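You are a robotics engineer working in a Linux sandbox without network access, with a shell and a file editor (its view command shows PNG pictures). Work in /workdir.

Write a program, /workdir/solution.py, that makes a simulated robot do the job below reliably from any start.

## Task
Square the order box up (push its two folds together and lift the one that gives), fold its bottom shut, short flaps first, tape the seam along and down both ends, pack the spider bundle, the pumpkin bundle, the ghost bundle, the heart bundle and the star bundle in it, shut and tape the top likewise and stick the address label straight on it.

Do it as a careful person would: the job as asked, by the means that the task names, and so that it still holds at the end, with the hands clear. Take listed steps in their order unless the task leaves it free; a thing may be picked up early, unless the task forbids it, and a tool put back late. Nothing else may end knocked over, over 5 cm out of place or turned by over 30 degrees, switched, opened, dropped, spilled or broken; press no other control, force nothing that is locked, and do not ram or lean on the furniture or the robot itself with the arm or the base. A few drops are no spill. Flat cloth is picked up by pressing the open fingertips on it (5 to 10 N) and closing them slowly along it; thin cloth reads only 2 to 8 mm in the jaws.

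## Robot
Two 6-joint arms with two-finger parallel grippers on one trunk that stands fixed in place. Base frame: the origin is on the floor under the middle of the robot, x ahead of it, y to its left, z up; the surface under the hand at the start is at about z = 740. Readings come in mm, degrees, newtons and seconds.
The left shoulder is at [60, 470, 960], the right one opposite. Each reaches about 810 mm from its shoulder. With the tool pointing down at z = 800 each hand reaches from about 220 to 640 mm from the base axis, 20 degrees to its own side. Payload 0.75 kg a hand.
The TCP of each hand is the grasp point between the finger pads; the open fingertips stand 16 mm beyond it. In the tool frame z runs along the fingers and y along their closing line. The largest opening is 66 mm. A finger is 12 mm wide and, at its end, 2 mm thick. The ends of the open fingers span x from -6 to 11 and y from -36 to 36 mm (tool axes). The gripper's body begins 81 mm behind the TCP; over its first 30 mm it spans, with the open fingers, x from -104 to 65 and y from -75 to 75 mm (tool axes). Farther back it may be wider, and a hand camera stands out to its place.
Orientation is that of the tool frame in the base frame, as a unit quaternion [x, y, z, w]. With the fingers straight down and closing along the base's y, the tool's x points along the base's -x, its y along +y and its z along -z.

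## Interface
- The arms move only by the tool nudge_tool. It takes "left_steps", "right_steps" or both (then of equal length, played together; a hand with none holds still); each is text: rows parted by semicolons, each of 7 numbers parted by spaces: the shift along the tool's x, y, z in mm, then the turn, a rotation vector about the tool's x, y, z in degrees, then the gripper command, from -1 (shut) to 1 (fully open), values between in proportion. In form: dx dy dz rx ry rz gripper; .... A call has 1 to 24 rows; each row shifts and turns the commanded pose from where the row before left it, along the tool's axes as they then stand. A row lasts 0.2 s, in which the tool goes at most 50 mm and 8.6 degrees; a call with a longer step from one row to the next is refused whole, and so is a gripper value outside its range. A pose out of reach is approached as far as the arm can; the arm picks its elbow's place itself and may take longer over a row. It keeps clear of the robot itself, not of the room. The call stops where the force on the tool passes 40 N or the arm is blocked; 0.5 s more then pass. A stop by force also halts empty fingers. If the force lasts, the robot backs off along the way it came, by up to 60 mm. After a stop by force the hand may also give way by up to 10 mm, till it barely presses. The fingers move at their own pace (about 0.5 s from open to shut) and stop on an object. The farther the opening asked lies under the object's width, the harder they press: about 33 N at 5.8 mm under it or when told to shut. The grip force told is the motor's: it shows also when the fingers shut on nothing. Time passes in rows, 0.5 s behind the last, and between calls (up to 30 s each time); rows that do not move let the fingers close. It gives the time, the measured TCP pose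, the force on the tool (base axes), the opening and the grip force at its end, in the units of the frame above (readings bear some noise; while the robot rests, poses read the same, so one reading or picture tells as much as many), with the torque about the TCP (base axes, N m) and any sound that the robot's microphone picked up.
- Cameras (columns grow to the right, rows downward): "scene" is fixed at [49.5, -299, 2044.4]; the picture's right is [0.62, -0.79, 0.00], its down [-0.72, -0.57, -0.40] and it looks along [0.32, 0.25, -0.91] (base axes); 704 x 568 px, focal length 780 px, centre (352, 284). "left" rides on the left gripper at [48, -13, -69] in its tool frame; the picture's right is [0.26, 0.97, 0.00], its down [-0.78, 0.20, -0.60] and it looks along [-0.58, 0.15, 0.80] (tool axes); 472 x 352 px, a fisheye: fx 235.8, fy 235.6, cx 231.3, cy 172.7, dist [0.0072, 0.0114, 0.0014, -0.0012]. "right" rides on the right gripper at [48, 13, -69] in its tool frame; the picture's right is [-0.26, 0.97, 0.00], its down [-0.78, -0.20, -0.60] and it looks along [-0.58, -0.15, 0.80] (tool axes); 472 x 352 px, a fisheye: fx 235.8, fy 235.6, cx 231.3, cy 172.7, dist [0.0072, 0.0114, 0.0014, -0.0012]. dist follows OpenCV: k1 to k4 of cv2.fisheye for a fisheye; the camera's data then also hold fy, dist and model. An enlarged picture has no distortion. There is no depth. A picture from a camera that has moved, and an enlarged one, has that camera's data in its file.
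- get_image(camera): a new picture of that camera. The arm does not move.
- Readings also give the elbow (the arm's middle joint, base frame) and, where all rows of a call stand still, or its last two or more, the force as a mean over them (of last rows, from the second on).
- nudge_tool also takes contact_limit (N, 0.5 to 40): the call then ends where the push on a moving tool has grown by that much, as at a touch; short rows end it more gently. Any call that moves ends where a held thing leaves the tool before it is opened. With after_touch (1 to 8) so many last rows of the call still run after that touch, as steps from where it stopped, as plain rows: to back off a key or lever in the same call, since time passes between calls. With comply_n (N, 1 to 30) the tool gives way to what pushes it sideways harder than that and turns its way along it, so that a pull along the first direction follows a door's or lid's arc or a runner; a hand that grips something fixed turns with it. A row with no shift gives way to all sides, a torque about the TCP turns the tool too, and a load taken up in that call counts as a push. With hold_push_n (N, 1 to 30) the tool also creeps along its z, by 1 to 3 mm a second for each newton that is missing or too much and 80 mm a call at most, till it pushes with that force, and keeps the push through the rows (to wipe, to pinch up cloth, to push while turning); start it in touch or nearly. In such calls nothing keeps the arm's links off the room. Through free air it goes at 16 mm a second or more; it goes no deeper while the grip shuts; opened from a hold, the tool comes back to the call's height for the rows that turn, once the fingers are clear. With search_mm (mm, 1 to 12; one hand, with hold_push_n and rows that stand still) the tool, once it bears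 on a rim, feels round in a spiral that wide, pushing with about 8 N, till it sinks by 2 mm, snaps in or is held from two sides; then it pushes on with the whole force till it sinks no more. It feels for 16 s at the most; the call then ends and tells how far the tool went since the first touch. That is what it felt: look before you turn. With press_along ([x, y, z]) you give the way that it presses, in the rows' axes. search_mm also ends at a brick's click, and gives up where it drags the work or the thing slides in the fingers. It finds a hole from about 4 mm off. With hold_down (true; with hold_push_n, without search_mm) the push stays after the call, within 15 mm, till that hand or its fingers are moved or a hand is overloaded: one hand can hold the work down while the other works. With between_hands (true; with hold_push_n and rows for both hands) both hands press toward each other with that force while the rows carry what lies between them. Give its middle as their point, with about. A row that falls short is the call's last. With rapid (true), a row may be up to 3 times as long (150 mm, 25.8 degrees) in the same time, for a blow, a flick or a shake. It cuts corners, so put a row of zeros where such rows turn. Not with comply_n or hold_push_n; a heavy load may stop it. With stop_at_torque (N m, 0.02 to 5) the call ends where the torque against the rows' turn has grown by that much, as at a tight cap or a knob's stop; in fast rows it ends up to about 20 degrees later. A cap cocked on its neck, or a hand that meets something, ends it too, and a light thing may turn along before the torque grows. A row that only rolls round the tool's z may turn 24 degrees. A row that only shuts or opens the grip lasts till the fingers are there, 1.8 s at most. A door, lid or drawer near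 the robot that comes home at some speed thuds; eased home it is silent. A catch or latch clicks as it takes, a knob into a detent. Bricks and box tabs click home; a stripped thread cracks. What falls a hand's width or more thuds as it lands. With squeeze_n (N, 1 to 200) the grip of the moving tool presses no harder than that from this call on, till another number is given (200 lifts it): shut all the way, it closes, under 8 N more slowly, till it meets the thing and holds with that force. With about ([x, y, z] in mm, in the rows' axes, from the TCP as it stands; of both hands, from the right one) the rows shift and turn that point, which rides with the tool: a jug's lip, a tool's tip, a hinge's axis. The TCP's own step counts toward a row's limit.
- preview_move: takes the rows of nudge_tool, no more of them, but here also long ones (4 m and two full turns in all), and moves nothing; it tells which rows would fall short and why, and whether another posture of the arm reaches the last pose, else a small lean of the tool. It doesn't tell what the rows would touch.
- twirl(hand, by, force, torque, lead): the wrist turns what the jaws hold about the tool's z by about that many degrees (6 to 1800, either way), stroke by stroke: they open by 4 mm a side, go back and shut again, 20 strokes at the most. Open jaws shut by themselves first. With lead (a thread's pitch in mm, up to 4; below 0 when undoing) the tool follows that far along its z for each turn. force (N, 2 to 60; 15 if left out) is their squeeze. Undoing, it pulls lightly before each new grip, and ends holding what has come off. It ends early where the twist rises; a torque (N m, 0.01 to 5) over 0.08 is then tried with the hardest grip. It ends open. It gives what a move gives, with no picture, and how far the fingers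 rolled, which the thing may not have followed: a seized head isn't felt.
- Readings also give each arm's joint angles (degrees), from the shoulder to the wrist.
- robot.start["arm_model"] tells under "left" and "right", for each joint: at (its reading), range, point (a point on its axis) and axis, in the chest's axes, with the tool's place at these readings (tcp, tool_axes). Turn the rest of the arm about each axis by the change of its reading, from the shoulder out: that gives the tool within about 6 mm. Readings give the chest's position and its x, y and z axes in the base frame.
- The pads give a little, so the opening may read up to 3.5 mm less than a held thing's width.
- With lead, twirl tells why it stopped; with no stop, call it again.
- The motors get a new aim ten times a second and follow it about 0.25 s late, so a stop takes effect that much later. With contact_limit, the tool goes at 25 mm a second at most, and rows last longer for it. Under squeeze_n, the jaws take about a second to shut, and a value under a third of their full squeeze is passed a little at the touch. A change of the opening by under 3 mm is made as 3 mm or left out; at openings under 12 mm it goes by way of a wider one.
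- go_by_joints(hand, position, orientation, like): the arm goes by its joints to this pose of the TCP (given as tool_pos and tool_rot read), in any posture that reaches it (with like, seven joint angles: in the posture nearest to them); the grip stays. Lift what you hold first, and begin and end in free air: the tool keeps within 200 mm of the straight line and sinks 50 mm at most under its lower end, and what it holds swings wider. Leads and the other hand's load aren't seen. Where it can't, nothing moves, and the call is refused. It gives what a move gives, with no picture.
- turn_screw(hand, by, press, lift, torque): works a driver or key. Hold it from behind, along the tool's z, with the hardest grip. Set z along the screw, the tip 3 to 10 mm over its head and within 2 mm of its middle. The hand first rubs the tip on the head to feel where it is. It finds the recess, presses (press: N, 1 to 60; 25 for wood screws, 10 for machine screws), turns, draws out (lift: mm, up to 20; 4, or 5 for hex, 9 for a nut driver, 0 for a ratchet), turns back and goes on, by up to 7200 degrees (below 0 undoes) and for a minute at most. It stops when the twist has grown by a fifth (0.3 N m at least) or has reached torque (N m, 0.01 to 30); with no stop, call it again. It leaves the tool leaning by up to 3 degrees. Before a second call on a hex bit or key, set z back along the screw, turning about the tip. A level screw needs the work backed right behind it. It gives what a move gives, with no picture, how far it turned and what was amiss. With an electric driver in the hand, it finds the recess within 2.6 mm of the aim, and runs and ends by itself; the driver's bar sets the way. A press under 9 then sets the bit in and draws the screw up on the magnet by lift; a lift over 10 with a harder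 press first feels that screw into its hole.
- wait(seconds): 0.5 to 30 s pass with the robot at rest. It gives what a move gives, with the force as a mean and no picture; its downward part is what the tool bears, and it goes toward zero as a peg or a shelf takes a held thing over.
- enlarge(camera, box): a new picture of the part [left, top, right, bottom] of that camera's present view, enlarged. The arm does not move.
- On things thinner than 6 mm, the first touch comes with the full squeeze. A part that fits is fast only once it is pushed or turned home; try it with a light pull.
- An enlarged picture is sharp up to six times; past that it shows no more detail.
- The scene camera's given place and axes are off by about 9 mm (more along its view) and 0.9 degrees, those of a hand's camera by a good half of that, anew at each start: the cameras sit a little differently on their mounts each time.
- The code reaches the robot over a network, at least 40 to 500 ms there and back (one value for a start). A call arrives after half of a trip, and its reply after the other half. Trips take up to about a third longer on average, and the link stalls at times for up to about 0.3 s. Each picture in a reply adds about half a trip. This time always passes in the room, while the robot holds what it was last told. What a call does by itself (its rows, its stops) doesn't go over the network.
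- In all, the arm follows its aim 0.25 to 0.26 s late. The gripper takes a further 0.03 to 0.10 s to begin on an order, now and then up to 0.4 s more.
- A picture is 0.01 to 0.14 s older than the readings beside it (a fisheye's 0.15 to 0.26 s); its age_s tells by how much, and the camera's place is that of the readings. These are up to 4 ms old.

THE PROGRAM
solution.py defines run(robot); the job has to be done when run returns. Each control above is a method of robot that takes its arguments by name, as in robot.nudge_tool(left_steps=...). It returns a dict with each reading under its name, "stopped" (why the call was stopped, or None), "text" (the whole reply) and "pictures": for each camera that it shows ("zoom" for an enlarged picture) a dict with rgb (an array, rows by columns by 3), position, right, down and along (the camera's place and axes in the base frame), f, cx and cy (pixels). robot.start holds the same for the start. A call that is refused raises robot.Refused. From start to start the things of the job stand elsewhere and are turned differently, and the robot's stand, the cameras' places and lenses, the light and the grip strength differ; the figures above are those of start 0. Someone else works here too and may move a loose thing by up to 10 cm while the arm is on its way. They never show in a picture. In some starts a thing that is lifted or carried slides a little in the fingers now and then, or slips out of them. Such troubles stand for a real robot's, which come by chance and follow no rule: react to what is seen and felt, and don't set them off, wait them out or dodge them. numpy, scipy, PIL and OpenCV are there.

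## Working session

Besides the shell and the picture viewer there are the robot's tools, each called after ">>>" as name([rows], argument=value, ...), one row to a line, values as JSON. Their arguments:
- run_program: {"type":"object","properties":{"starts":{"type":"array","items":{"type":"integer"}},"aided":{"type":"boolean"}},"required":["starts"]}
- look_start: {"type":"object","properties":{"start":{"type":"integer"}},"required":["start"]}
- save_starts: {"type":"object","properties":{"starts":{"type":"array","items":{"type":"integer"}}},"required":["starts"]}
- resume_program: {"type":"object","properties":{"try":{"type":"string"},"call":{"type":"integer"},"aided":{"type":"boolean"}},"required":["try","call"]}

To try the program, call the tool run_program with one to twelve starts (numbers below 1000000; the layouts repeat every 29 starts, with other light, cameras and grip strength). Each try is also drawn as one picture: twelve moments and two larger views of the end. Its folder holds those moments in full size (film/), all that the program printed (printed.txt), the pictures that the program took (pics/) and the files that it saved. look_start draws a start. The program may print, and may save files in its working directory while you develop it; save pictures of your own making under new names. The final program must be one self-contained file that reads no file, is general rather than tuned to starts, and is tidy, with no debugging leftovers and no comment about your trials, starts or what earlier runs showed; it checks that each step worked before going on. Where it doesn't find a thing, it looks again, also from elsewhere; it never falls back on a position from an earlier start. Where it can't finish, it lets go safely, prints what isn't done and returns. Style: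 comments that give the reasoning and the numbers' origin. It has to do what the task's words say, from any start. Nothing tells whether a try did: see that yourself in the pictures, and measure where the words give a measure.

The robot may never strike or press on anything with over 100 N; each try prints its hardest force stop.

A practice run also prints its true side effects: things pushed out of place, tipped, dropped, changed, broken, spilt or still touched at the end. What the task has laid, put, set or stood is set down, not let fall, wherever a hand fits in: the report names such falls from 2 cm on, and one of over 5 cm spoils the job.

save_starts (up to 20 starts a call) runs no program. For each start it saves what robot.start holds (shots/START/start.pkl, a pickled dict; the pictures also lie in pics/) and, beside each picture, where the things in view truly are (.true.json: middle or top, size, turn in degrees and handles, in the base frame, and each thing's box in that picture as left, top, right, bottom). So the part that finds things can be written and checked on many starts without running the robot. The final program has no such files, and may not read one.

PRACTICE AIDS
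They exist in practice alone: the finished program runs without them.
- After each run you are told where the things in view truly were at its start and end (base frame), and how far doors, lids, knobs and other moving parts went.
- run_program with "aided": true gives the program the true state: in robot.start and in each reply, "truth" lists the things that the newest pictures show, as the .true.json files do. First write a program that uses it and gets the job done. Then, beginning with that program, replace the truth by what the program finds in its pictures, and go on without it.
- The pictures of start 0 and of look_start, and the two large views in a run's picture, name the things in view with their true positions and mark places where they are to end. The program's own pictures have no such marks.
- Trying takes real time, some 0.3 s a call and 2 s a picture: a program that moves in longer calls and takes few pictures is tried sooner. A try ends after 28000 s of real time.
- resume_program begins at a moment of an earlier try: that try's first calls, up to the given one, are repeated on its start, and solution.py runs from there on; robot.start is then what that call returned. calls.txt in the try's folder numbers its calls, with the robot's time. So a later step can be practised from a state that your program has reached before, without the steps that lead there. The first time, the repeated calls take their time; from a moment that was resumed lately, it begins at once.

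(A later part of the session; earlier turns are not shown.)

>>> run_program(starts=[30,31,34,36,37,38,40,43,48,32,41,55], aided=true)

```text
start 30: the program ran to its end; ended at 1536 s after 835 calls; force stops 0; side effects: none; picture: runs/079_start30/film.png
truly, at the start (base frame, mm): order box middle [492.0, -20.0, 742.0], turned -96.0 degrees; spider bundle middle [467.0, 208.0, 769.0], turned 92.0 degrees; order box inside top [453.0, -16.0, 818.0], turned -96.0 degrees; pumpkin bundle middle [561.0, 164.0, 769.0], turned 92.0 degrees; ghost bundle middle [558.0, 258.0, 769.0], turned 92.0 degrees; heart bundle middle [656.0, 167.0, 769.0], turned 92.0 degrees; star bundle middle [652.0, 261.0, 769.0], turned 92.0 degrees; address label middle [665.0, -248.0, 815.0], turned -103.0 degrees; order box back bottom flap middle [393.0, -160.0, 751.0], turned to 0.0 degrees (shut 90.0, open 0.0); order box front bottom flap middle [409.0, -11.0, 742.0], turned to 0.0 degrees (shut 90.0, open 0.0); order box back wall middle [476.0, -169.0, 751.0], turned to 178.0 degrees (shut 90.0, open 0.0); order box left bottom flap middle [416.0, 23.0, 748.0], turned to 0.0 degrees (shut 90.0, open 0.0); order box left wall middle [496.0, 15.0, 748.0], turned to 2.0 degrees (shut 90.0, open 0.0); order box back top flap middle [560.0, -178.0, 751.0], turned to 0.0 degrees (shut 90.0, open 0.0); order box front top flap middle [576.0, -29.0, 742.0], turned to 0.0 degrees (shut 90.0, open 0.0); order box left top flap middle [575.0, 7.0, 748.0], turned to 0.0 degrees (shut 90.0, open 0.0)
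truly, at the end (base frame, mm): order box middle [486.0, -21.0, 787.0], turned -59.0 degrees; address label middle [456.0, -40.0, 836.0], turned 31.0 degrees; folded orange t-shirt middle [530.0, -685.0, 771.0], turned -89.0 degrees; folded orange t-shirt middle [540.0, -681.0, 750.0], turned -91.0 degrees; red tape gun middle [521.0, -430.0, 769.0], turned -11.0 degrees; spacer ring middle [585.0, 480.0, 764.0], turned -90.0 degrees
truly, parts that move: order box back bottom flap turns from 90 (shut) to 0 (open) degrees: 0 at the start, -5.8 to 90.3 on the way, 90.1 at the end; order box front bottom flap turns from 90 (shut) to 0 (open) degrees: 0 at the start, -1.3 to 90.3 on the way, 90.1 at the end; order box back wall turns from 90 (shut) to 0 (open) degrees: 178 at the start, 45 to 178 on the way, 90.6 at the end; order box left bottom flap turns from 90 (shut) to 0 (open) degrees: 0 at the start, -38.9 to 140.6 on the way, 89.7 at the end; order box left wall turns from 90 (shut) to 0 (open) degrees: 2 at the start, 2 to 135 on the way, 89.4 at the end; order box back top flap turns from 90 (shut) to 0 (open) degrees: 0 at the start, -0.3 to 90.3 on the way, 89.6 at the end; order box front top flap turns from 90 (shut) to 0 (open) degrees: 0 at the start, 0 to 90.3 on the way, 90.3 at the end; order box left top flap turns from 90 (shut) to 0 (open) degrees: 0 at the start, -23.4 to 131.6 on the way, 90 at the end
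DONE

start 31: the program ran to its end; ended at 1619 s after 909 calls; force stops 0; side effects: none; picture: runs/079_start31/film.png
truly, at the start (base frame, mm): order box middle [449.0, -92.0, 742.0], turned -102.0 degrees; spider bundle middle [346.0, 327.0, 769.0], turned 8.0 degrees; order box inside top [410.0, -84.0, 818.0], turned -102.0 degrees; pumpkin bundle middle [311.0, 230.0, 769.0], turned 8.0 degrees; ghost bundle middle [404.0, 242.0, 769.0], turned 8.0 degrees; heart bundle middle [323.0, 136.0, 769.0], turned 8.0 degrees; star bundle middle [417.0, 148.0, 769.0], turned 8.0 degrees; address label middle [649.0, -312.0, 815.0], turned -86.0 degrees; order box left bottom flap middle [377.0, -42.0, 748.0], turned to 0.0 degrees (shut 90.0, open 0.0); order box front bottom flap middle [367.0, -75.0, 742.0], turned to 0.0 degrees (shut 90.0, open 0.0); order box left wall middle [456.0, -58.0, 748.0], turned to 2.0 degrees (shut 90.0, open 0.0); order box back bottom flap middle [336.0, -222.0, 751.0], turned to 0.0 degrees (shut 90.0, open 0.0); order box back wall middle [418.0, -239.0, 751.0], turned to 178.0 degrees (shut 90.0, open 0.0); order box left top flap middle [534.0, -74.0, 748.0], turned to 0.0 degrees (shut 90.0, open 0.0); order box front top flap middle [531.0, -109.0, 742.0], turned to 0.0 degrees (shut 90.0, open 0.0); order picking board middle [358.0, 233.0, 747.0], turned 8.0 degrees
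truly, at the end (base frame, mm): order box middle [440.0, -28.0, 787.0], turned -52.0 degrees; order box inside top [380.0, -75.0, 748.0], turned -52.0 degrees; address label middle [411.0, -53.0, 835.0], turned 38.0 degrees; folded orange t-shirt middle [480.0, -735.0, 771.0], turned -89.0 degrees; folded orange t-shirt middle [490.0, -731.0, 750.0], turned -91.0 degrees; red tape gun middle [483.0, -468.0, 769.0], turned 11.0 degrees; spacer ring middle [535.0, 430.0, 764.0], turned -90.0 degrees
truly, parts that move: order box left bottom flap turns from 90 (shut) to 0 (open) degrees: 0 at the start, -41.2 to 140.6 on the way, 89.8 at the end; order box front bottom flap turns from 90 (shut) to 0 (open) degrees: 0 at the start, -1 to 90.5 on the way, 90 at the end; order box left wall turns from 90 (shut) to 0 (open) degrees: 2 at the start, 2 to 135 on the way, 89.2 at the end; order box back bottom flap turns from 90 (shut) to 0 (open) degrees: 0 at the start, -6.6 to 90.5 on the way, 90 at the end; order box back wall turns from 90 (shut) to 0 (open) degrees: 178 at the start, 45 to 178 on the way, 90.8 at the end; order box left top flap turns from 90 (shut) to 0 (open) degrees: 0 at the start, -24.1 to 131.7 on the way, 90 at the end; order box front top flap turns from 90 (shut) to 0 (open) degrees: 0 at the start, 0 to 90.3 on the way, 90.3 at the end; order box back top flap turns from 90 (shut) to 0 (open) degrees: 0 at the start, 0 to 90.3 on the way, 89.7 at the end
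DONE

start 34: the program ran to its end; ended at 2369 s after 1115 calls; force stops 0; side effects: none; picture: runs/079_start34/film.png
truly, at the start (base frame, mm): order box middle [394.0, -56.0, 742.0], turned -117.0 degrees; spider bundle middle [489.0, 201.0, 769.0], turned -92.0 degrees; order box inside top [359.0, -38.0, 818.0], turned -117.0 degrees; pumpkin bundle middle [399.0, 251.0, 769.0], turned -92.0 degrees; ghost bundle middle [395.0, 157.0, 769.0], turned -92.0 degrees; heart bundle middle [304.0, 254.0, 769.0], turned -92.0 degrees; star bundle middle [301.0, 160.0, 769.0], turned -92.0 degrees; address label middle [570.0, -317.0, 815.0], turned -56.0 degrees; order box left wall middle [410.0, -25.0, 748.0], turned to 2.0 degrees (shut 90.0, open 0.0); order box front bottom flap middle [319.0, -18.0, 742.0], turned to 0.0 degrees (shut 90.0, open 0.0); order box left bottom flap middle [339.0, 12.0, 748.0], turned to 0.0 degrees (shut 90.0, open 0.0); order box back wall middle [326.0, -190.0, 751.0], turned to 178.0 degrees (shut 90.0, open 0.0); order box back bottom flap middle [251.0, -151.0, 751.0], turned to 0.0 degrees (shut 90.0, open 0.0); order box front top flap middle [469.0, -94.0, 742.0], turned to 0.0 degrees (shut 90.0, open 0.0); order box left top flap middle [481.0, -61.0, 748.0], turned to 0.0 degrees (shut 90.0, open 0.0); order box back top flap middle [401.0, -228.0, 751.0], turned to 0.0 degrees (shut 90.0, open 0.0)
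truly, at the end (base frame, mm): order box middle [437.0, 4.0, 787.0], turned -52.0 degrees; heart bundle middle [200.0, 237.0, 755.0], turned -32.0 degrees; address label middle [412.0, -23.0, 835.0], turned 38.0 degrees; folded orange t-shirt middle [430.0, -735.0, 771.0], turned -89.0 degrees; folded orange t-shirt middle [440.0, -730.0, 750.0], turned -91.0 degrees; red tape gun middle [471.0, -485.0, 769.0], turned 4.0 degrees; spacer ring middle [485.0, 430.0, 764.0], turned -90.0 degrees; seal ring middle [550.0, 430.0, 763.0], turned -90.0 degrees; dust cap middle [485.0, 360.0, 760.0], turned -90.0 degrees
truly, parts that move: order box left wall turns from 90 (shut) to 0 (open) degrees: 2 at the start, 2 to 135 on the way, 89.4 at the end; order box front bottom flap turns from 90 (shut) to 0 (open) degrees: 0 at the start, -0.8 to 90.4 on the way, 90 at the end; order box left bottom flap turns from 90 (shut) to 0 (open) degrees: 0 at the start, -40.5 to 141 on the way, 89.8 at the end; order box back wall turns from 90 (shut) to 0 (open) degrees: 178 at the start, 45 to 178 on the way, 90.6 at the end; order box back bottom flap turns from 90 (shut) to 0 (open) degrees: 0 at the start, -6.2 to 90.4 on the way, 90 at the end; order box front top flap turns from 90 (shut) to 0 (open) degrees: 0 at the start, -0.2 to 90.3 on the way, 90.3 at the end; order box left top flap turns from 90 (shut) to 0 (open) degrees: 0 at the start, -24.8 to 131.7 on the way, 90 at the end; order box back top flap turns from 90 (shut) to 0 (open) degrees: 0 at the start, -1.4 to 90.3 on the way, 89.5 at the end
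DONE

start 36: the program ran to its end; ended at 1776 s after 946 calls; force stops 0; side effects: none; picture: runs/079_start36/film.png
truly, at the start (base frame, mm): spider bundle middle [604.0, 50.0, 769.0], turned -98.0 degrees; order box inside top [433.0, -171.0, 818.0], turned -111.0 degrees; pumpkin bundle middle [519.0, 109.0, 769.0], turned -98.0 degrees; ghost bundle middle [506.0, 16.0, 769.0], turned -98.0 degrees; heart bundle middle [425.0, 122.0, 769.0], turned -98.0 degrees; star bundle middle [412.0, 29.0, 769.0], turned -98.0 degrees; address label middle [623.0, -391.0, 815.0], turned -89.0 degrees; order box front bottom flap middle [392.0, -154.0, 742.0], turned to 0.0 degrees (shut 90.0, open 0.0); order box left bottom flap middle [409.0, -123.0, 748.0], turned to 0.0 degrees (shut 90.0, open 0.0); order box left wall middle [483.0, -152.0, 748.0], turned to 2.0 degrees (shut 90.0, open 0.0); order box back bottom flap middle [337.0, -294.0, 751.0], turned to 0.0 degrees (shut 90.0, open 0.0); order box back wall middle [415.0, -325.0, 751.0], turned to 178.0 degrees (shut 90.0, open 0.0); order box left top flap middle [557.0, -182.0, 748.0], turned to 0.0 degrees (shut 90.0, open 0.0); order box front top flap middle [548.0, -216.0, 742.0], turned to 0.0 degrees (shut 90.0, open 0.0); order box back top flap middle [493.0, -355.0, 751.0], turned to 0.0 degrees (shut 90.0, open 0.0); order picking board middle [510.0, 63.0, 747.0], turned -98.0 degrees
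truly, at the end (base frame, mm): order box middle [388.0, -57.0, 787.0], turned -33.0 degrees; order box inside top [347.0, -122.0, 748.0], turned -33.0 degrees; address label middle [368.0, -89.0, 835.0], turned 57.0 degrees; folded orange t-shirt middle [480.0, -835.0, 771.0], turned -89.0 degrees; red tape gun middle [504.0, -562.0, 769.0], turned -1.0 degrees; folded orange t-shirt middle [490.0, -831.0, 750.0], turned -91.0 degrees; lock ring middle [603.0, 610.0, 758.0], turned -90.0 degrees; mounting parts board middle [600.0, 645.0, 757.0], turned -90.0 degrees
truly, parts that move: order box front bottom flap turns from 90 (shut) to 0 (open) degrees: 0 at the start, -1.5 to 90.4 on the way, 90 at the end; order box left bottom flap turns from 90 (shut) to 0 (open) degrees: 0 at the start, -39.6 to 142.7 on the way, 89.7 at the end; order box left wall turns from 90 (shut) to 0 (open) degrees: 2 at the start, 2 to 135 on the way, 89.4 at the end; order box back bottom flap turns from 90 (shut) to 0 (open) degrees: 0 at the start, -6.7 to 90.4 on the way, 90 at the end; order box back wall turns from 90 (shut) to 0 (open) degrees: 178 at the start, 45 to 178 on the way, 90.6 at the end; order box left top flap turns from 90 (shut) to 0 (open) degrees: 0 at the start, -25.4 to 131.6 on the way, 90 at the end; order box front top flap turns from 90 (shut) to 0 (open) degrees: 0 at the start, -3 to 90.3 on the way, 90.3 at the end; order box back top flap turns from 90 (shut) to 0 (open) degrees: 0 at the start, 0 to 90.3 on the way, 89.7 at the end
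DONE

start 37: the program ran to its end; ended at 2128 s after 1201 calls; force stops 0; side effects: none; picture: runs/079_start37/film.png
truly, at the start (base frame, mm): spider bundle middle [534.0, 93.0, 769.0], turned -91.0 degrees; order box inside top [415.0, -198.0, 818.0], turned -120.0 degrees; pumpkin bundle middle [442.0, 141.0, 769.0], turned -91.0 degrees; ghost bundle middle [441.0, 47.0, 769.0], turned -91.0 degrees; heart bundle middle [347.0, 141.0, 769.0], turned -91.0 degrees; star bundle middle [346.0, 47.0, 769.0], turned -91.0 degrees; address label middle [639.0, -380.0, 815.0], turned -88.0 degrees; order box left bottom flap middle [398.0, -147.0, 748.0], turned to 0.0 degrees (shut 90.0, open 0.0); order box front bottom flap middle [377.0, -175.0, 742.0], turned to 0.0 degrees (shut 90.0, open 0.0); order box left wall middle [467.0, -187.0, 748.0], turned to 2.0 degrees (shut 90.0, open 0.0); order box back bottom flap middle [301.0, -304.0, 751.0], turned to 0.0 degrees (shut 90.0, open 0.0); order box back wall middle [373.0, -347.0, 751.0], turned to 178.0 degrees (shut 90.0, open 0.0); order picking board middle [439.0, 94.0, 747.0], turned -91.0 degrees; order box left top flap middle [536.0, -228.0, 748.0], turned to 0.0 degrees (shut 90.0, open 0.0); order box front top flap middle [521.0, -260.0, 742.0], turned to 0.0 degrees (shut 90.0, open 0.0); order box back top flap middle [445.0, -389.0, 751.0], turned to 0.0 degrees (shut 90.0, open 0.0)
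truly, at the end (base frame, mm): order box middle [450.0, -75.0, 787.0], turned -26.0 degrees; order box inside top [417.0, -144.0, 748.0], turned -26.0 degrees; address label middle [639.0, -380.0, 815.0], turned -88.0 degrees; folded orange t-shirt middle [480.0, -834.0, 771.0], turned -89.0 degrees; red tape gun middle [516.0, -610.0, 769.0], turned 12.0 degrees; folded orange t-shirt middle [490.0, -830.0, 750.0], turned -91.0 degrees
truly, parts that move: order box left bottom flap turns from 90 (shut) to 0 (open) degrees: 0 at the start, -37.6 to 142.2 on the way, 89.7 at the end; order box front bottom flap turns from 90 (shut) to 0 (open) degrees: 0 at the start, -0.6 to 90.5 on the way, 90 at the end; order box left wall turns from 90 (shut) to 0 (open) degrees: 2 at the start, 2 to 135 on the way, 89.2 at the end; order box back bottom flap turns from 90 (shut) to 0 (open) degrees: 0 at the start, -6.5 to 90.5 on the way, 90 at the end; order box back wall turns from 90 (shut) to 0 (open) degrees: 178 at the start, 45 to 178 on the way, 90.8 at the end; order box left top flap turns from 90 (shut) to 0 (open) degrees: 0 at the start, -23.2 to 131.6 on the way, 90 at the end; order box front top flap turns from 90 (shut) to 0 (open) degrees: 0 at the start, -4.5 to 90.3 on the way, 90.3 at the end; order box back top flap turns from 90 (shut) to 0 (open) degrees: 0 at the start, 0 to 90.3 on the way, 89.8 at the end
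1201 FAILED tape the top Trouble('the tape does not take all along') [('run', 2687), ('tape_seam', 2126)]
12@779

start 38: the program ran to its end; ended at 1781 s after 991 calls; force stops 0; side effects: none; picture: runs/079_start38/film.png
truly, at the start (base frame, mm): spider bundle middle [348.0, 57.0, 769.0], turned -179.0 degrees; order box inside top [535.0, -129.0, 818.0], turned -159.0 degrees; pumpkin bundle middle [394.0, 150.0, 769.0], turned -179.0 degrees; ghost bundle middle [300.0, 148.0, 769.0], turned -179.0 degrees; heart bundle middle [393.0, 245.0, 769.0], turned -179.0 degrees; star bundle middle [299.0, 243.0, 769.0], turned -179.0 degrees; address label middle [632.0, -390.0, 815.0], turned -90.0 degrees; order picking board middle [347.0, 152.0, 747.0], turned -179.0 degrees; order box back bottom flap middle [379.0, -141.0, 751.0], turned to 0.0 degrees (shut 90.0, open 0.0); order box right bottom flap middle [348.0, -157.0, 744.0], turned to -0.0 degrees (shut 90.0, open 0.0); order box back wall middle [409.0, -219.0, 751.0], turned to 178.0 degrees (shut 90.0, open 0.0); dust cap middle [535.0, 260.0, 760.0], turned -90.0 degrees; spacer ring middle [535.0, 330.0, 764.0], turned -90.0 degrees; order box back top flap middle [439.0, -298.0, 751.0], turned to 0.0 degrees (shut 90.0, open 0.0); order box front bottom flap middle [520.0, -88.0, 742.0], turned to 0.0 degrees (shut 90.0, open 0.0); focus lens middle [600.0, 260.0, 763.0], turned -90.0 degrees
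truly, at the end (base frame, mm): order box middle [382.0, -62.0, 787.0], turned -31.0 degrees; address label middle [369.0, -97.0, 835.0], turned 59.0 degrees; red tape gun middle [487.0, -566.0, 769.0], turned 3.0 degrees; red dot pointer middle [535.0, 680.0, 772.0], turned -90.0 degrees; air coupler middle [535.0, 610.0, 770.0], turned -90.0 degrees; folded orange t-shirt middle [480.0, -835.0, 771.0], turned -89.0 degrees; folded orange t-shirt middle [490.0, -831.0, 750.0], turned -91.0 degrees; large washer middle [603.0, 680.0, 762.0], turned -90.0 degrees; lock ring middle [603.0, 610.0, 758.0], turned -90.0 degrees; mounting parts board middle [600.0, 645.0, 757.0], turned -90.0 degrees
truly, parts that move: order box back bottom flap turns from 90 (shut) to 0 (open) degrees: 0 at the start, -7 to 90.4 on the way, 90 at the end; order box right bottom flap turns from 90 (shut) to 0 (open) degrees: -0 at the start, -0 to 136.4 on the way, 89.7 at the end; order box back wall turns from 90 (shut) to 0 (open) degrees: 178 at the start, 45 to 178 on the way, 90.8 at the end; order box back top flap turns from 90 (shut) to 0 (open) degrees: 0 at the start, 0 to 90.4 on the way, 89.6 at the end; order box front bottom flap turns from 90 (shut) to 0 (open) degrees: 0 at the start, -0.1 to 90.4 on the way, 90 at the end; order box left bottom flap turns from 90 (shut) to 0 (open) degrees: 0 at the start, -42.2 to 141.8 on the way, 89.7 at the end; order box left wall turns from 90 (shut) to 0 (open) degrees: 2 at the start, 2 to 135 on the way, 89.2 at the end; order box front top flap turns from 90 (shut) to 0 (open) degrees: 0 at the start, -1 to 90.4 on the way, 90.3 at the end
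DONE

start 40: the program ran to its end; ended at 1644 s after 777 calls; force stops 0; side effects: none; picture: runs/079_start40/film.png
truly, at the start (base frame, mm): order box middle [417.0, 3.0, 742.0], turned -90.0 degrees; spider bundle middle [490.0, 295.0, 769.0], turned -90.0 degrees; order box inside top [377.0, 3.0, 818.0], turned -90.0 degrees; pumpkin bundle middle [398.0, 342.0, 769.0], turned -90.0 degrees; ghost bundle middle [398.0, 248.0, 769.0], turned -90.0 degrees; heart bundle middle [303.0, 342.0, 769.0], turned -90.0 degrees; star bundle middle [303.0, 248.0, 769.0], turned -90.0 degrees; address label middle [571.0, -184.0, 815.0], turned -96.0 degrees; order picking board middle [395.0, 295.0, 747.0], turned -90.0 degrees; order box left bottom flap middle [337.0, 39.0, 748.0], turned to 0.0 degrees (shut 90.0, open 0.0); order box front bottom flap middle [333.0, 4.0, 742.0], turned to 0.0 degrees (shut 90.0, open 0.0); order box left wall middle [417.0, 38.0, 748.0], turned to 2.0 degrees (shut 90.0, open 0.0); order box back bottom flap middle [332.0, -146.0, 751.0], turned to 0.0 degrees (shut 90.0, open 0.0); dust cap middle [485.0, 460.0, 760.0], turned -90.0 degrees; order box back wall middle [416.0, -147.0, 751.0], turned to 178.0 degrees (shut 90.0, open 0.0); order box left top flap middle [497.0, 38.0, 748.0], turned to 0.0 degrees (shut 90.0, open 0.0)
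truly, at the end (base frame, mm): order box middle [410.0, -3.0, 787.0], turned -59.0 degrees; address label middle [376.0, -23.0, 835.0], turned 31.0 degrees; folded orange t-shirt middle [430.0, -635.0, 771.0], turned -89.0 degrees; folded orange t-shirt middle [440.0, -631.0, 750.0], turned -91.0 degrees; spacer ring middle [485.0, 530.0, 764.0], turned -90.0 degrees; air coupler middle [485.0, 810.0, 770.0], turned -90.0 degrees; dust cap middle [485.0, 460.0, 760.0], turned -90.0 degrees; seal ring middle [550.0, 530.0, 763.0], turned -90.0 degrees; lock ring middle [553.0, 810.0, 758.0], turned -90.0 degrees; lens parts board middle [550.0, 495.0, 751.0], turned -90.0 degrees; focus lens middle [550.0, 460.0, 763.0], turned -90.0 degrees; mounting parts board middle [550.0, 845.0, 757.0], turned -90.0 degrees; lens tube middle [615.0, 530.0, 775.0], turned -90.0 degrees
truly, parts that move: order box left bottom flap turns from 90 (shut) to 0 (open) degrees: 0 at the start, -39.2 to 140.5 on the way, 89.7 at the end; order box front bottom flap turns from 90 (shut) to 0 (open) degrees: 0 at the start, -1.5 to 90.4 on the way, 90 at the end; order box left wall turns from 90 (shut) to 0 (open) degrees: 2 at the start, 2 to 135 on the way, 88.9 at the end; order box back bottom flap turns from 90 (shut) to 0 (open) degrees: 0 at the start, -6.2 to 90.4 on the way, 90 at the end; order box back wall turns from 90 (shut) to 0 (open) degrees: 178 at the start, 45 to 178 on the way, 91.1 at the end; order box left top flap turns from 90 (shut) to 0 (open) degrees: 0 at the start, -23.6 to 131.7 on the way, 90 at the end; order box front top flap turns from 90 (shut) to 0 (open) degrees: 0 at the start, -0.2 to 90.3 on the way, 90.3 at the end; order box back top flap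 turns from 90 (shut) to 0 (open) degrees: 0 at the start, -0.2 to 90.3 on the way, 89.5 at the end
DONE

start 43: the program ran to its end; ended at 1034 s after 575 calls; force stops 0; side effects: none; picture: runs/079_start43/film.png
truly, at the start (base frame, mm): spider bundle middle [592.0, 190.0, 769.0], turned -89.0 degrees; order box inside top [443.0, -61.0, 818.0], turned -95.0 degrees; pumpkin bundle middle [499.0, 235.0, 769.0], turned -89.0 degrees; ghost bundle middle [501.0, 141.0, 769.0], turned -89.0 degrees; heart bundle middle [404.0, 233.0, 769.0], turned -89.0 degrees; star bundle middle [406.0, 139.0, 769.0], turned -89.0 degrees; address label middle [665.0, -283.0, 815.0], turned -90.0 degrees; order box back bottom flap middle [387.0, -207.0, 751.0], turned to 0.0 degrees (shut 90.0, open 0.0); order box front bottom flap middle [399.0, -57.0, 742.0], turned to 0.0 degrees (shut 90.0, open 0.0); order box left bottom flap middle [406.0, -23.0, 748.0], turned to 0.0 degrees (shut 90.0, open 0.0); order picking board middle [497.0, 188.0, 747.0], turned -89.0 degrees; order box back wall middle [470.0, -214.0, 751.0], turned to 178.0 degrees (shut 90.0, open 0.0); order box left wall middle [486.0, -29.0, 748.0], turned to 2.0 degrees (shut 90.0, open 0.0); dust cap middle [585.0, 360.0, 760.0], turned -90.0 degrees; order box left top flap middle [566.0, -36.0, 748.0], turned to 0.0 degrees (shut 90.0, open 0.0); order box back top flap middle [554.0, -221.0, 751.0], turned to 0.0 degrees (shut 90.0, open 0.0)
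truly, at the end (base frame, mm): order box middle [355.0, -168.0, 861.0], turned -32.0 degrees; spider bundle middle [592.0, 190.0, 769.0], turned -89.0 degrees; order box inside top [396.0, -103.0, 901.0], turned -32.0 degrees; pumpkin bundle middle [499.0, 235.0, 769.0], turned -89.0 degrees; ghost bundle middle [501.0, 141.0, 769.0], turned -89.0 degrees; heart bundle middle [404.0, 233.0, 769.0], turned -89.0 degrees; star bundle middle [407.0, 138.0, 769.0], turned -89.0 degrees; address label middle [665.0, -283.0, 815.0], turned -90.0 degrees; folded orange t-shirt middle [530.0, -735.0, 771.0], turned -89.0 degrees; folded orange t-shirt middle [540.0, -731.0, 750.0], turned -91.0 degrees; air coupler middle [585.0, 710.0, 770.0], turned -90.0 degrees; red dot pointer middle [585.0, 780.0, 772.0], turned -90.0 degrees; red tape gun middle [543.0, -462.0, 769.0], turned -14.0 degrees
truly, parts that move: order box back bottom flap turns from 90 (shut) to 0 (open) degrees: 0 at the start, -6.8 to 90.4 on the way, 90.3 at the end; order box front bottom flap turns from 90 (shut) to 0 (open) degrees: 0 at the start, -0.6 to 90.4 on the way, 90.1 at the end; order box left bottom flap turns from 90 (shut) to 0 (open) degrees: 0 at the start, -37.6 to 142.3 on the way, 90 at the end; order box back wall turns from 90 (shut) to 0 (open) degrees: 178 at the start, 45 to 178 on the way, 92.1 at the end; order box left wall turns from 90 (shut) to 0 (open) degrees: 2 at the start, 2 to 135 on the way, 87.9 at the end; order box left top flap turns from 90 (shut) to 0 (open) degrees: 0 at the start, 0 to 0 on the way, 0 at the end; order box back top flap turns from 90 (shut) to 0 (open) degrees: 0 at the start, -1 to 2.3 on the way, 0.3 at the end; order box front top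 flap turns from 90 (shut) to 0 (open) degrees: 0 at the start, -2.3 to 2.7 on the way, 0.5 at the end
575 FAILED tape the bottom Trouble('the tape does not take all along') [('run', 2687), ('tape_seam', 2126)]
4@176

start 48: the program ran to its end; ended at 1774 s after 1016 calls; force stops 0; side effects: none; picture: runs/079_start48/film.png
truly, at the start (base frame, mm): spider bundle middle [544.0, 229.0, 769.0], turned -97.0 degrees; order box inside top [424.0, -8.0, 818.0], turned -91.0 degrees; pumpkin bundle middle [459.0, 287.0, 769.0], turned -97.0 degrees; ghost bundle middle [446.0, 194.0, 769.0], turned -97.0 degrees; heart bundle middle [364.0, 299.0, 769.0], turned -97.0 degrees; star bundle middle [352.0, 206.0, 769.0], turned -97.0 degrees; address label middle [654.0, -234.0, 815.0], turned -113.0 degrees; order box back bottom flap middle [377.0, -157.0, 751.0], turned to 0.0 degrees (shut 90.0, open 0.0); order box front bottom flap middle [379.0, -8.0, 742.0], turned to 0.0 degrees (shut 90.0, open 0.0); order box left bottom flap middle [384.0, 28.0, 748.0], turned to 0.0 degrees (shut 90.0, open 0.0); order box back wall middle [461.0, -159.0, 751.0], turned to 178.0 degrees (shut 90.0, open 0.0); order box left wall middle [464.0, 26.0, 748.0], turned to 2.0 degrees (shut 90.0, open 0.0); order picking board middle [450.0, 241.0, 747.0], turned -97.0 degrees; order box back top flap middle [544.0, -160.0, 751.0], turned to 0.0 degrees (shut 90.0, open 0.0); order box front top flap middle [547.0, -10.0, 742.0], turned to 0.0 degrees (shut 90.0, open 0.0); order box left top flap middle [544.0, 25.0, 748.0], turned to 0.0 degrees (shut 90.0, open 0.0)
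truly, at the end (base frame, mm): order box middle [441.0, -57.0, 787.0], turned -42.0 degrees; order box inside top [390.0, -114.0, 748.0], turned -42.0 degrees; address label middle [654.0, -234.0, 815.0], turned -113.0 degrees; folded orange t-shirt middle [480.0, -685.0, 771.0], turned -89.0 degrees; folded orange t-shirt middle [490.0, -681.0, 750.0], turned -91.0 degrees; spacer ring middle [535.0, 480.0, 764.0], turned -90.0 degrees; dust cap middle [535.0, 410.0, 760.0], turned -90.0 degrees
truly, parts that move: order box back bottom flap turns from 90 (shut) to 0 (open) degrees: 0 at the start, -4.3 to 90.4 on the way, 90.1 at the end; order box front bottom flap turns from 90 (shut) to 0 (open) degrees: 0 at the start, -1.4 to 90.3 on the way, 90 at the end; order box left bottom flap turns from 90 (shut) to 0 (open) degrees: 0 at the start, -36.2 to 140.8 on the way, 89.8 at the end; order box back wall turns from 90 (shut) to 0 (open) degrees: 178 at the start, 45 to 178 on the way, 90.6 at the end; order box left wall turns from 90 (shut) to 0 (open) degrees: 2 at the start, 2 to 135 on the way, 89.4 at the end; order box back top flap turns from 90 (shut) to 0 (open) degrees: 0 at the start, -0.3 to 90.3 on the way, 89.8 at the end; order box front top flap turns from 90 (shut) to 0 (open) degrees: 0 at the start, -0.2 to 90.3 on the way, 90.3 at the end; order box left top flap turns from 90 (shut) to 0 (open) degrees: 0 at the start, -22.4 to 131.7 on the way, 90 at the end
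1016 FAILED tape the top Trouble('the tape does not take all along') [('run', 2687), ('tape_seam', 2126)]
12@589

start 32: the program ran to its end; ended at 2140 s after 1069 calls; force stops 0; side effects: none; picture: runs/079_start32/film.png
truly, at the start (base frame, mm): order box middle [448.0, -119.0, 742.0], turned -107.0 degrees; spider bundle middle [550.0, 180.0, 769.0], turned -95.0 degrees; order box inside top [410.0, -107.0, 818.0], turned -107.0 degrees; pumpkin bundle middle [462.0, 234.0, 769.0], turned -95.0 degrees; ghost bundle middle [454.0, 140.0, 769.0], turned -95.0 degrees; heart bundle middle [367.0, 241.0, 769.0], turned -95.0 degrees; star bundle middle [359.0, 148.0, 769.0], turned -95.0 degrees; address label middle [624.0, -300.0, 815.0], turned -93.0 degrees; order picking board middle [455.0, 187.0, 747.0], turned -95.0 degrees; order box left bottom flap middle [382.0, -62.0, 748.0], turned to 0.0 degrees (shut 90.0, open 0.0); order box back bottom flap middle [323.0, -237.0, 751.0], turned to 0.0 degrees (shut 90.0, open 0.0); order box front bottom flap middle [368.0, -94.0, 742.0], turned to 0.0 degrees (shut 90.0, open 0.0); dust cap middle [535.0, 360.0, 760.0], turned -90.0 degrees; order box left wall middle [458.0, -86.0, 748.0], turned to 2.0 degrees (shut 90.0, open 0.0); order box back wall middle [403.0, -262.0, 751.0], turned to 178.0 degrees (shut 90.0, open 0.0); focus lens middle [600.0, 360.0, 763.0], turned -90.0 degrees
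truly, at the end (base frame, mm): order box middle [450.0, -14.0, 787.0], turned -51.0 degrees; order box inside top [390.0, -62.0, 748.0], turned -51.0 degrees; address label middle [422.0, -37.0, 835.0], turned 39.0 degrees; folded orange t-shirt middle [480.0, -735.0, 771.0], turned -89.0 degrees; folded orange t-shirt middle [490.0, -731.0, 750.0], turned -91.0 degrees; red tape gun middle [496.0, -475.0, 769.0], turned 12.0 degrees; spacer ring middle [535.0, 430.0, 764.0], turned -90.0 degrees
truly, parts that move: order box left bottom flap turns from 90 (shut) to 0 (open) degrees: 0 at the start, -36.6 to 140.4 on the way, 89.8 at the end; order box back bottom flap turns from 90 (shut) to 0 (open) degrees: 0 at the start, -7.5 to 90.5 on the way, 90 at the end; order box front bottom flap turns from 90 (shut) to 0 (open) degrees: 0 at the start, -1.5 to 90.5 on the way, 90 at the end; order box left wall turns from 90 (shut) to 0 (open) degrees: 2 at the start, 2 to 135 on the way, 89.1 at the end; order box back wall turns from 90 (shut) to 0 (open) degrees: 178 at the start, 45 to 178 on the way, 90.9 at the end; order box back top flap turns from 90 (shut) to 0 (open) degrees: 0 at the start, 0 to 90.3 on the way, 89.6 at the end; order box front top flap turns from 90 (shut) to 0 (open) degrees: 0 at the start, -0.3 to 90.3 on the way, 90.3 at the end; order box left top flap turns from 90 (shut) to 0 (open) degrees: 0 at the start, -24.5 to 131.7 on the way, 90 at the end
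DONE

start 41: the program ran to its end; ended at 1933 s after 968 calls; force stops 0; side effects: none; picture: runs/079_start41/film.png
truly, at the start (base frame, mm): order box middle [480.0, -113.0, 742.0], turned -96.0 degrees; spider bundle middle [350.0, 157.0, 769.0], turned 104.0 degrees; order box inside top [440.0, -109.0, 818.0], turned -96.0 degrees; pumpkin bundle middle [450.0, 133.0, 769.0], turned 104.0 degrees; ghost bundle middle [428.0, 224.0, 769.0], turned 104.0 degrees; heart bundle middle [543.0, 155.0, 769.0], turned 104.0 degrees; star bundle middle [520.0, 246.0, 769.0], turned 104.0 degrees; address label middle [610.0, -295.0, 815.0], turned -96.0 degrees; order box front bottom flap middle [396.0, -105.0, 742.0], turned to 0.0 degrees (shut 90.0, open 0.0); order box left bottom flap middle [404.0, -70.0, 748.0], turned to 0.0 degrees (shut 90.0, open 0.0); order box left wall middle [483.0, -78.0, 748.0], turned to 2.0 degrees (shut 90.0, open 0.0); order box back bottom flap middle [381.0, -254.0, 751.0], turned to 0.0 degrees (shut 90.0, open 0.0); order box back wall middle [465.0, -262.0, 751.0], turned to 178.0 degrees (shut 90.0, open 0.0); order box left top flap middle [563.0, -86.0, 748.0], turned to 0.0 degrees (shut 90.0, open 0.0); order box front top flap middle [563.0, -121.0, 742.0], turned to 0.0 degrees (shut 90.0, open 0.0); order box back top flap middle [548.0, -270.0, 751.0], turned to 0.0 degrees (shut 90.0, open 0.0)
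truly, at the end (base frame, mm): order box middle [413.0, -36.0, 787.0], turned -50.0 degrees; address label middle [386.0, -62.0, 835.0], turned 40.0 degrees; folded orange t-shirt middle [480.0, -735.0, 771.0], turned -89.0 degrees; folded orange t-shirt middle [490.0, -731.0, 750.0], turned -91.0 degrees; red tape gun middle [515.0, -459.0, 769.0], turned 7.0 degrees; spacer ring middle [535.0, 430.0, 764.0], turned -90.0 degrees; mounting parts board middle [600.0, 745.0, 757.0], turned -90.0 degrees
truly, parts that move: order box front bottom flap turns from 90 (shut) to 0 (open) degrees: 0 at the start, -1.1 to 90.5 on the way, 90 at the end; order box left bottom flap turns from 90 (shut) to 0 (open) degrees: 0 at the start, -38.6 to 140.4 on the way, 89.7 at the end; order box left wall turns from 90 (shut) to 0 (open) degrees: 2 at the start, 2 to 135 on the way, 89.3 at the end; order box back bottom flap turns from 90 (shut) to 0 (open) degrees: 0 at the start, -6 to 90.6 on the way, 90 at the end; order box back wall turns from 90 (shut) to 0 (open) degrees: 178 at the start, 45 to 178 on the way, 90.7 at the end; order box left top flap turns from 90 (shut) to 0 (open) degrees: 0 at the start, -24.6 to 131.7 on the way, 90 at the end; order box front top flap turns from 90 (shut) to 0 (open) degrees: 0 at the start, 0 to 90.3 on the way, 90.3 at the end; order box back top flap turns from 90 (shut) to 0 (open) degrees: 0 at the start, -0.5 to 90.3 on the way, 89.6 at the end
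DONE

start 55: the program ran to its end; ended at 864 s after 488 calls; force stops 0; side effects: none; picture: runs/079_start55/film.png
truly, at the start (base frame, mm): order box middle [433.0, -142.0, 742.0], turned -97.0 degrees; spider bundle middle [386.0, 107.0, 769.0], turned 105.0 degrees; order box inside top [394.0, -137.0, 818.0], turned -97.0 degrees; pumpkin bundle middle [487.0, 85.0, 769.0], turned 105.0 degrees; ghost bundle middle [463.0, 176.0, 769.0], turned 105.0 degrees; heart bundle middle [579.0, 109.0, 769.0], turned 105.0 degrees; star bundle middle [555.0, 200.0, 769.0], turned 105.0 degrees; address label middle [629.0, -367.0, 815.0], turned -77.0 degrees; order picking board middle [478.0, 131.0, 747.0], turned 105.0 degrees; dust cap middle [535.0, 310.0, 760.0], turned -90.0 degrees; order box front bottom flap middle [350.0, -132.0, 742.0], turned to 0.0 degrees (shut 90.0, open 0.0); order box left bottom flap middle [358.0, -97.0, 748.0], turned to 0.0 degrees (shut 90.0, open 0.0); spacer ring middle [535.0, 380.0, 764.0], turned -90.0 degrees; order box back bottom flap middle [331.0, -280.0, 751.0], turned to 0.0 degrees (shut 90.0, open 0.0); focus lens middle [600.0, 310.0, 763.0], turned -90.0 degrees; order box left wall middle [437.0, -107.0, 748.0], turned to 2.0 degrees (shut 90.0, open 0.0)
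truly, at the end (base frame, mm): order box middle [290.0, -166.0, 861.0], turned -38.0 degrees; spider bundle middle [386.0, 107.0, 769.0], turned 105.0 degrees; order box inside top [336.0, -106.0, 901.0], turned -38.0 degrees; pumpkin bundle middle [487.0, 85.0, 769.0], turned 105.0 degrees; ghost bundle middle [463.0, 176.0, 769.0], turned 105.0 degrees; heart bundle middle [579.0, 109.0, 769.0], turned 105.0 degrees; star bundle middle [555.0, 200.0, 769.0], turned 105.0 degrees; address label middle [629.0, -367.0, 815.0], turned -77.0 degrees; folded orange t-shirt middle [480.0, -784.0, 771.0], turned -89.0 degrees; red tape gun middle [467.0, -528.0, 769.0], turned 0.0 degrees; folded orange t-shirt middle [490.0, -780.0, 750.0], turned -91.0 degrees; mounting parts board middle [600.0, 695.0, 757.0], turned -90.0 degrees
truly, parts that move: order box front bottom flap turns from 90 (shut) to 0 (open) degrees: 0 at the start, -1.7 to 90.4 on the way, 90.2 at the end; order box left bottom flap turns from 90 (shut) to 0 (open) degrees: 0 at the start, -38.7 to 140 on the way, 90 at the end; order box back bottom flap turns from 90 (shut) to 0 (open) degrees: 0 at the start, -5.9 to 90.5 on the way, 90.3 at the end; order box left wall turns from 90 (shut) to 0 (open) degrees: 2 at the start, 2 to 135 on the way, 88 at the end; order box back wall turns from 90 (shut) to 0 (open) degrees: 178 at the start, 45 to 178 on the way, 92 at the end; order box left top flap turns from 90 (shut) to 0 (open) degrees: 0 at the start, 0 to 0 on the way, 0 at the end; order box front top flap turns from 90 (shut) to 0 (open) degrees: 0 at the start, -0.5 to 7 on the way, 1.7 at the end; order box back top flap turns from 90 (shut) to 0 (open) degrees: 0 at the start, -2.1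 to 8.9 on the way, -1.3 at the end
488 FAILED tape the bottom Trouble('the tape does not take all along') [('run', 2687), ('tape_seam', 2126)]
4@178
```

```bash
cd /workdir; for s in 30 31 32 34 36 37 38 40 41 43 48 55; do echo "== $s"; grep -E "trying again|taping again|FAILED|STOP|found |thud" runs/079_start$s/log.txt | cut -c1-190; done
```

```text
== 30
397 the fingers have missed the pumpkin bundle; trying again ['attempt', 'stow', 'take_bundle']
413 found [ 397.  -168.9  -98.7] {'lying': False, 'shear': np.float64(92.33372181454084), 'flaps': array([ 0.2, -0.2,  1.4,  0.5]), 'far_flaps': 90}
== 31
723 no tape; trying again
733 found [ 402.3 -108.   -34.9] {'lying': False, 'shear': np.float64(91.16148614311129), 'flaps': array([86.4, 89.9, 89. , 90. ]), 'far_flaps': 90}
== 32
747 no tape; trying again
757 found [402.  -96.8 -34.7] {'lying': False, 'shear': np.float64(91.16077776651021), 'flaps': array([87. , 89.8, 89.1, 89.9]), 'far_flaps': 90}
877 no tape; trying again
887 found [402.6 -98.1 -34.3] {'lying': False, 'shear': np.float64(91.41435649990687), 'flaps': array([89.9, 89.9, 89.7, 89.7]), 'far_flaps': 90}
== 34
253   STOP stopped in row 5 (right hand): the arm was blocked; the commanded pose is now the measured one
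253 stopped in row 5 (right hand): the arm was blocked; the commanded pose is now the measured one; taping again ['tape_along', 'roll', 'go']
274 no tape; trying again
284 found [307.2 -68.1 -34.9] {'lying': False, 'shear': np.float64(90.26319156255607), 'flaps': array([47.1, 87.9, 52.3, 88. ]), 'far_flaps': 0.0}
426 no tape; trying again
436 found [ 373.2 -109.   -33.9] {'lying': False, 'shear': np.float64(88.16364954412755), 'flaps': array([86.7, 90. , 84.9, 90. ]), 'far_flaps': 0.0}
616 the fingers have missed the spider bundle; trying again ['attempt', 'stow', 'take_bundle']
633 found [ 356.6 -166.1 -101.6] {'lying': False, 'shear': np.float64(90.72475993396925), 'flaps': array([ 2.7, -3.7, -1.1, -0.2]), 'far_flaps': 90}
767   STOP stopped in row 5 (left hand): the held thing left the tool; the commanded pose is now the measured one
767 stopped in row 5 (left hand): the held thing left the tool; the commanded pose is now the measured one; trying again ['attempt', 'hand_over', 'take_bundle']
780 found [ 356.6 -165.7 -102.1] {'lying': False, 'shear': np.float64(92.28866415247762), 'flaps': array([-0.3, -2.1,  0.4, -0.8]), 'far_flaps': 90}
== 36
60 the fingers meet nothing; trying again ['attempt', 'open_folds', 'set_stop']
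78 found [ 374.5 -220.8  -91.4] {'lying': True, 'shear': np.float64(3.304191862935017), 'flaps': array([-0.6,  2.8, -2.7,  2.7]), 'far_flaps': 0.0}
106 the fold did not give; trying again ['attempt', 'open_folds']
124 found [ 376.3 -220.7  -92.2] {'lying': True, 'shear': np.float64(2.5222058138753947), 'flaps': array([-0.3, -0.6, -4.1,  4.1]), 'far_flaps': 0.0}
481 the fingers have missed the pumpkin bundle; trying again ['attempt', 'hand_over', 'take_bundle']
496 found [ 394.4 -170.9  -98. ] {'lying': False, 'shear': np.float64(92.60161744161972), 'flaps': array([1.3, 0.2, 1. , 1.5]), 'far_flaps': 90}
678 the box does not look as it should; trying again ['attempt', 'g', 'carry_open_box']
694 found [ 333.  -135.6  -44.2] {'lying': False, 'shear': np.float64(92.43242393631328), 'flaps': array([ 2.5,  0.4, -0.3, -9.9]), 'far_flaps': 90}
== 37
140 the box does not look as it should; trying again ['attempt', 'g', 'fold_short_flaps']
156 found [ 342.8 -146.6  -59.1] {'lying': False, 'shear': np.float64(87.31474718451274), 'flaps': array([ 0. , 82.1, -0.5, 80. ]), 'far_flaps': 0.0}
330 no tape; trying again
341 found [ 374.  -146.9  -26.4] {'lying': False, 'shear': np.float64(87.78816821373911), 'flaps': array([85.9, 90. , 90.1, 89.8]), 'far_flaps': 0.0}
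918 no tape; trying again
929 found [ 413.6 -147.6  -26.9] {'lying': False, 'shear': np.float64(90.98160525375478), 'flaps': array([91.1, 90. , 87.2, 89.8]), 'far_flaps': 90}
1054 no tape; trying again
1065 found [ 412.8 -144.8  -26.4] {'lying': False, 'shear': np.float64(91.12348560620839), 'flaps': array([90.1, 90. , 87.2, 89.7]), 'far_flaps': 90}
1190 no tape; trying again
1201 found [ 411.5 -142.5  -26.1] {'lying': False, 'shear': np.float64(91.25817985626183), 'flaps': array([89.9, 90. , 87.2, 89.9]), 'far_flaps': 90}
1201 FAILED tape the top Trouble('the tape does not take all along') [('run', 2687), ('tape_seam', 2126)]
== 38
327 no tape; trying again
338 found [ 377.9 -123.6  -25.5] {'lying': False, 'shear': np.float64(88.40503650664414), 'flaps': array([90. , 90. , 88. , 90.1]), 'far_flaps': 0.0}
== 40
== 41
303 no tape; trying again
313 found [355.9 -98.  -36.4] {'lying': False, 'shear': np.float64(87.6707608877361), 'flaps': array([86.5, 90. , 88.3, 89.8]), 'far_flaps': 0.0}
== 43
307 no tape; trying again
317 found [ 397.  -106.1  -33.5] {'lying': False, 'shear': np.float64(87.49265552028598), 'flaps': array([85.9, 90. , 88.7, 89.9]), 'far_flaps': 0.0}
437 no tape; trying again
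447 found [ 395.6 -109.6  -33.5] {'lying': False, 'shear': np.float64(87.69583649793553), 'flaps': array([86. , 90. , 89.6, 89.9]), 'far_flaps': 0.0}
565 no tape; trying again
575 found [ 397.5 -108.6  -32.9] {'lying': False, 'shear': np.float64(87.92247818841986), 'flaps': array([86. , 90. , 89.6, 89.7]), 'far_flaps': 0.0}
575 FAILED tape the bottom Trouble('the tape does not take all along') [('run', 2687), ('tape_seam', 2126)]
== 48
730 no tape; trying again
740 found [ 382.3 -117.8  -42.2] {'lying': False, 'shear': np.float64(91.02764687928587), 'flaps': array([86.4, 90. , 88.4, 90. ]), 'far_flaps': 90}
866 no tape; trying again
876 found [ 382.3 -117.6  -42.1] {'lying': False, 'shear': np.float64(91.08838036139942), 'flaps': array([85.7, 90. , 88.8, 90. ]), 'far_flaps': 90}
1006 no tape; trying again
1016 found [ 382.5 -117.9  -41.8] {'lying': False, 'shear': np.float64(90.97411143926145), 'flaps': array([87. , 90. , 88.5, 90. ]), 'far_flaps': 90}
1016 FAILED tape the top Trouble('the tape does not take all along') [('run', 2687), ('tape_seam', 2126)]
== 55
197 the box does not look as it should; taping again ['hold_flaps', 'see']
217 no tape; trying again
227 found [ 338.4 -105.9  -38.6] {'lying': False, 'shear': np.float64(88.47710191632092), 'flaps': array([51.6, 91.1, 53.9, 85.7]), 'far_flaps': 0.0}
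346 no tape; trying again
356 found [ 337.7 -106.7  -38.3] {'lying': False, 'shear': np.float64(88.42856313164593), 'flaps': array([85.6, 90. , 90.1, 89.9]), 'far_flaps': 0.0}
478 no tape; trying again
488 found [ 337.9 -107.9  -37.9] {'lying': False, 'shear': np.float64(88.45440966530641), 'flaps': array([85.8, 90. , 90.6, 89.7]), 'far_flaps': 0.0}
488 FAILED tape the bottom Trouble('the tape does not take all along') [('run', 2687), ('tape_seam', 2126)]
```

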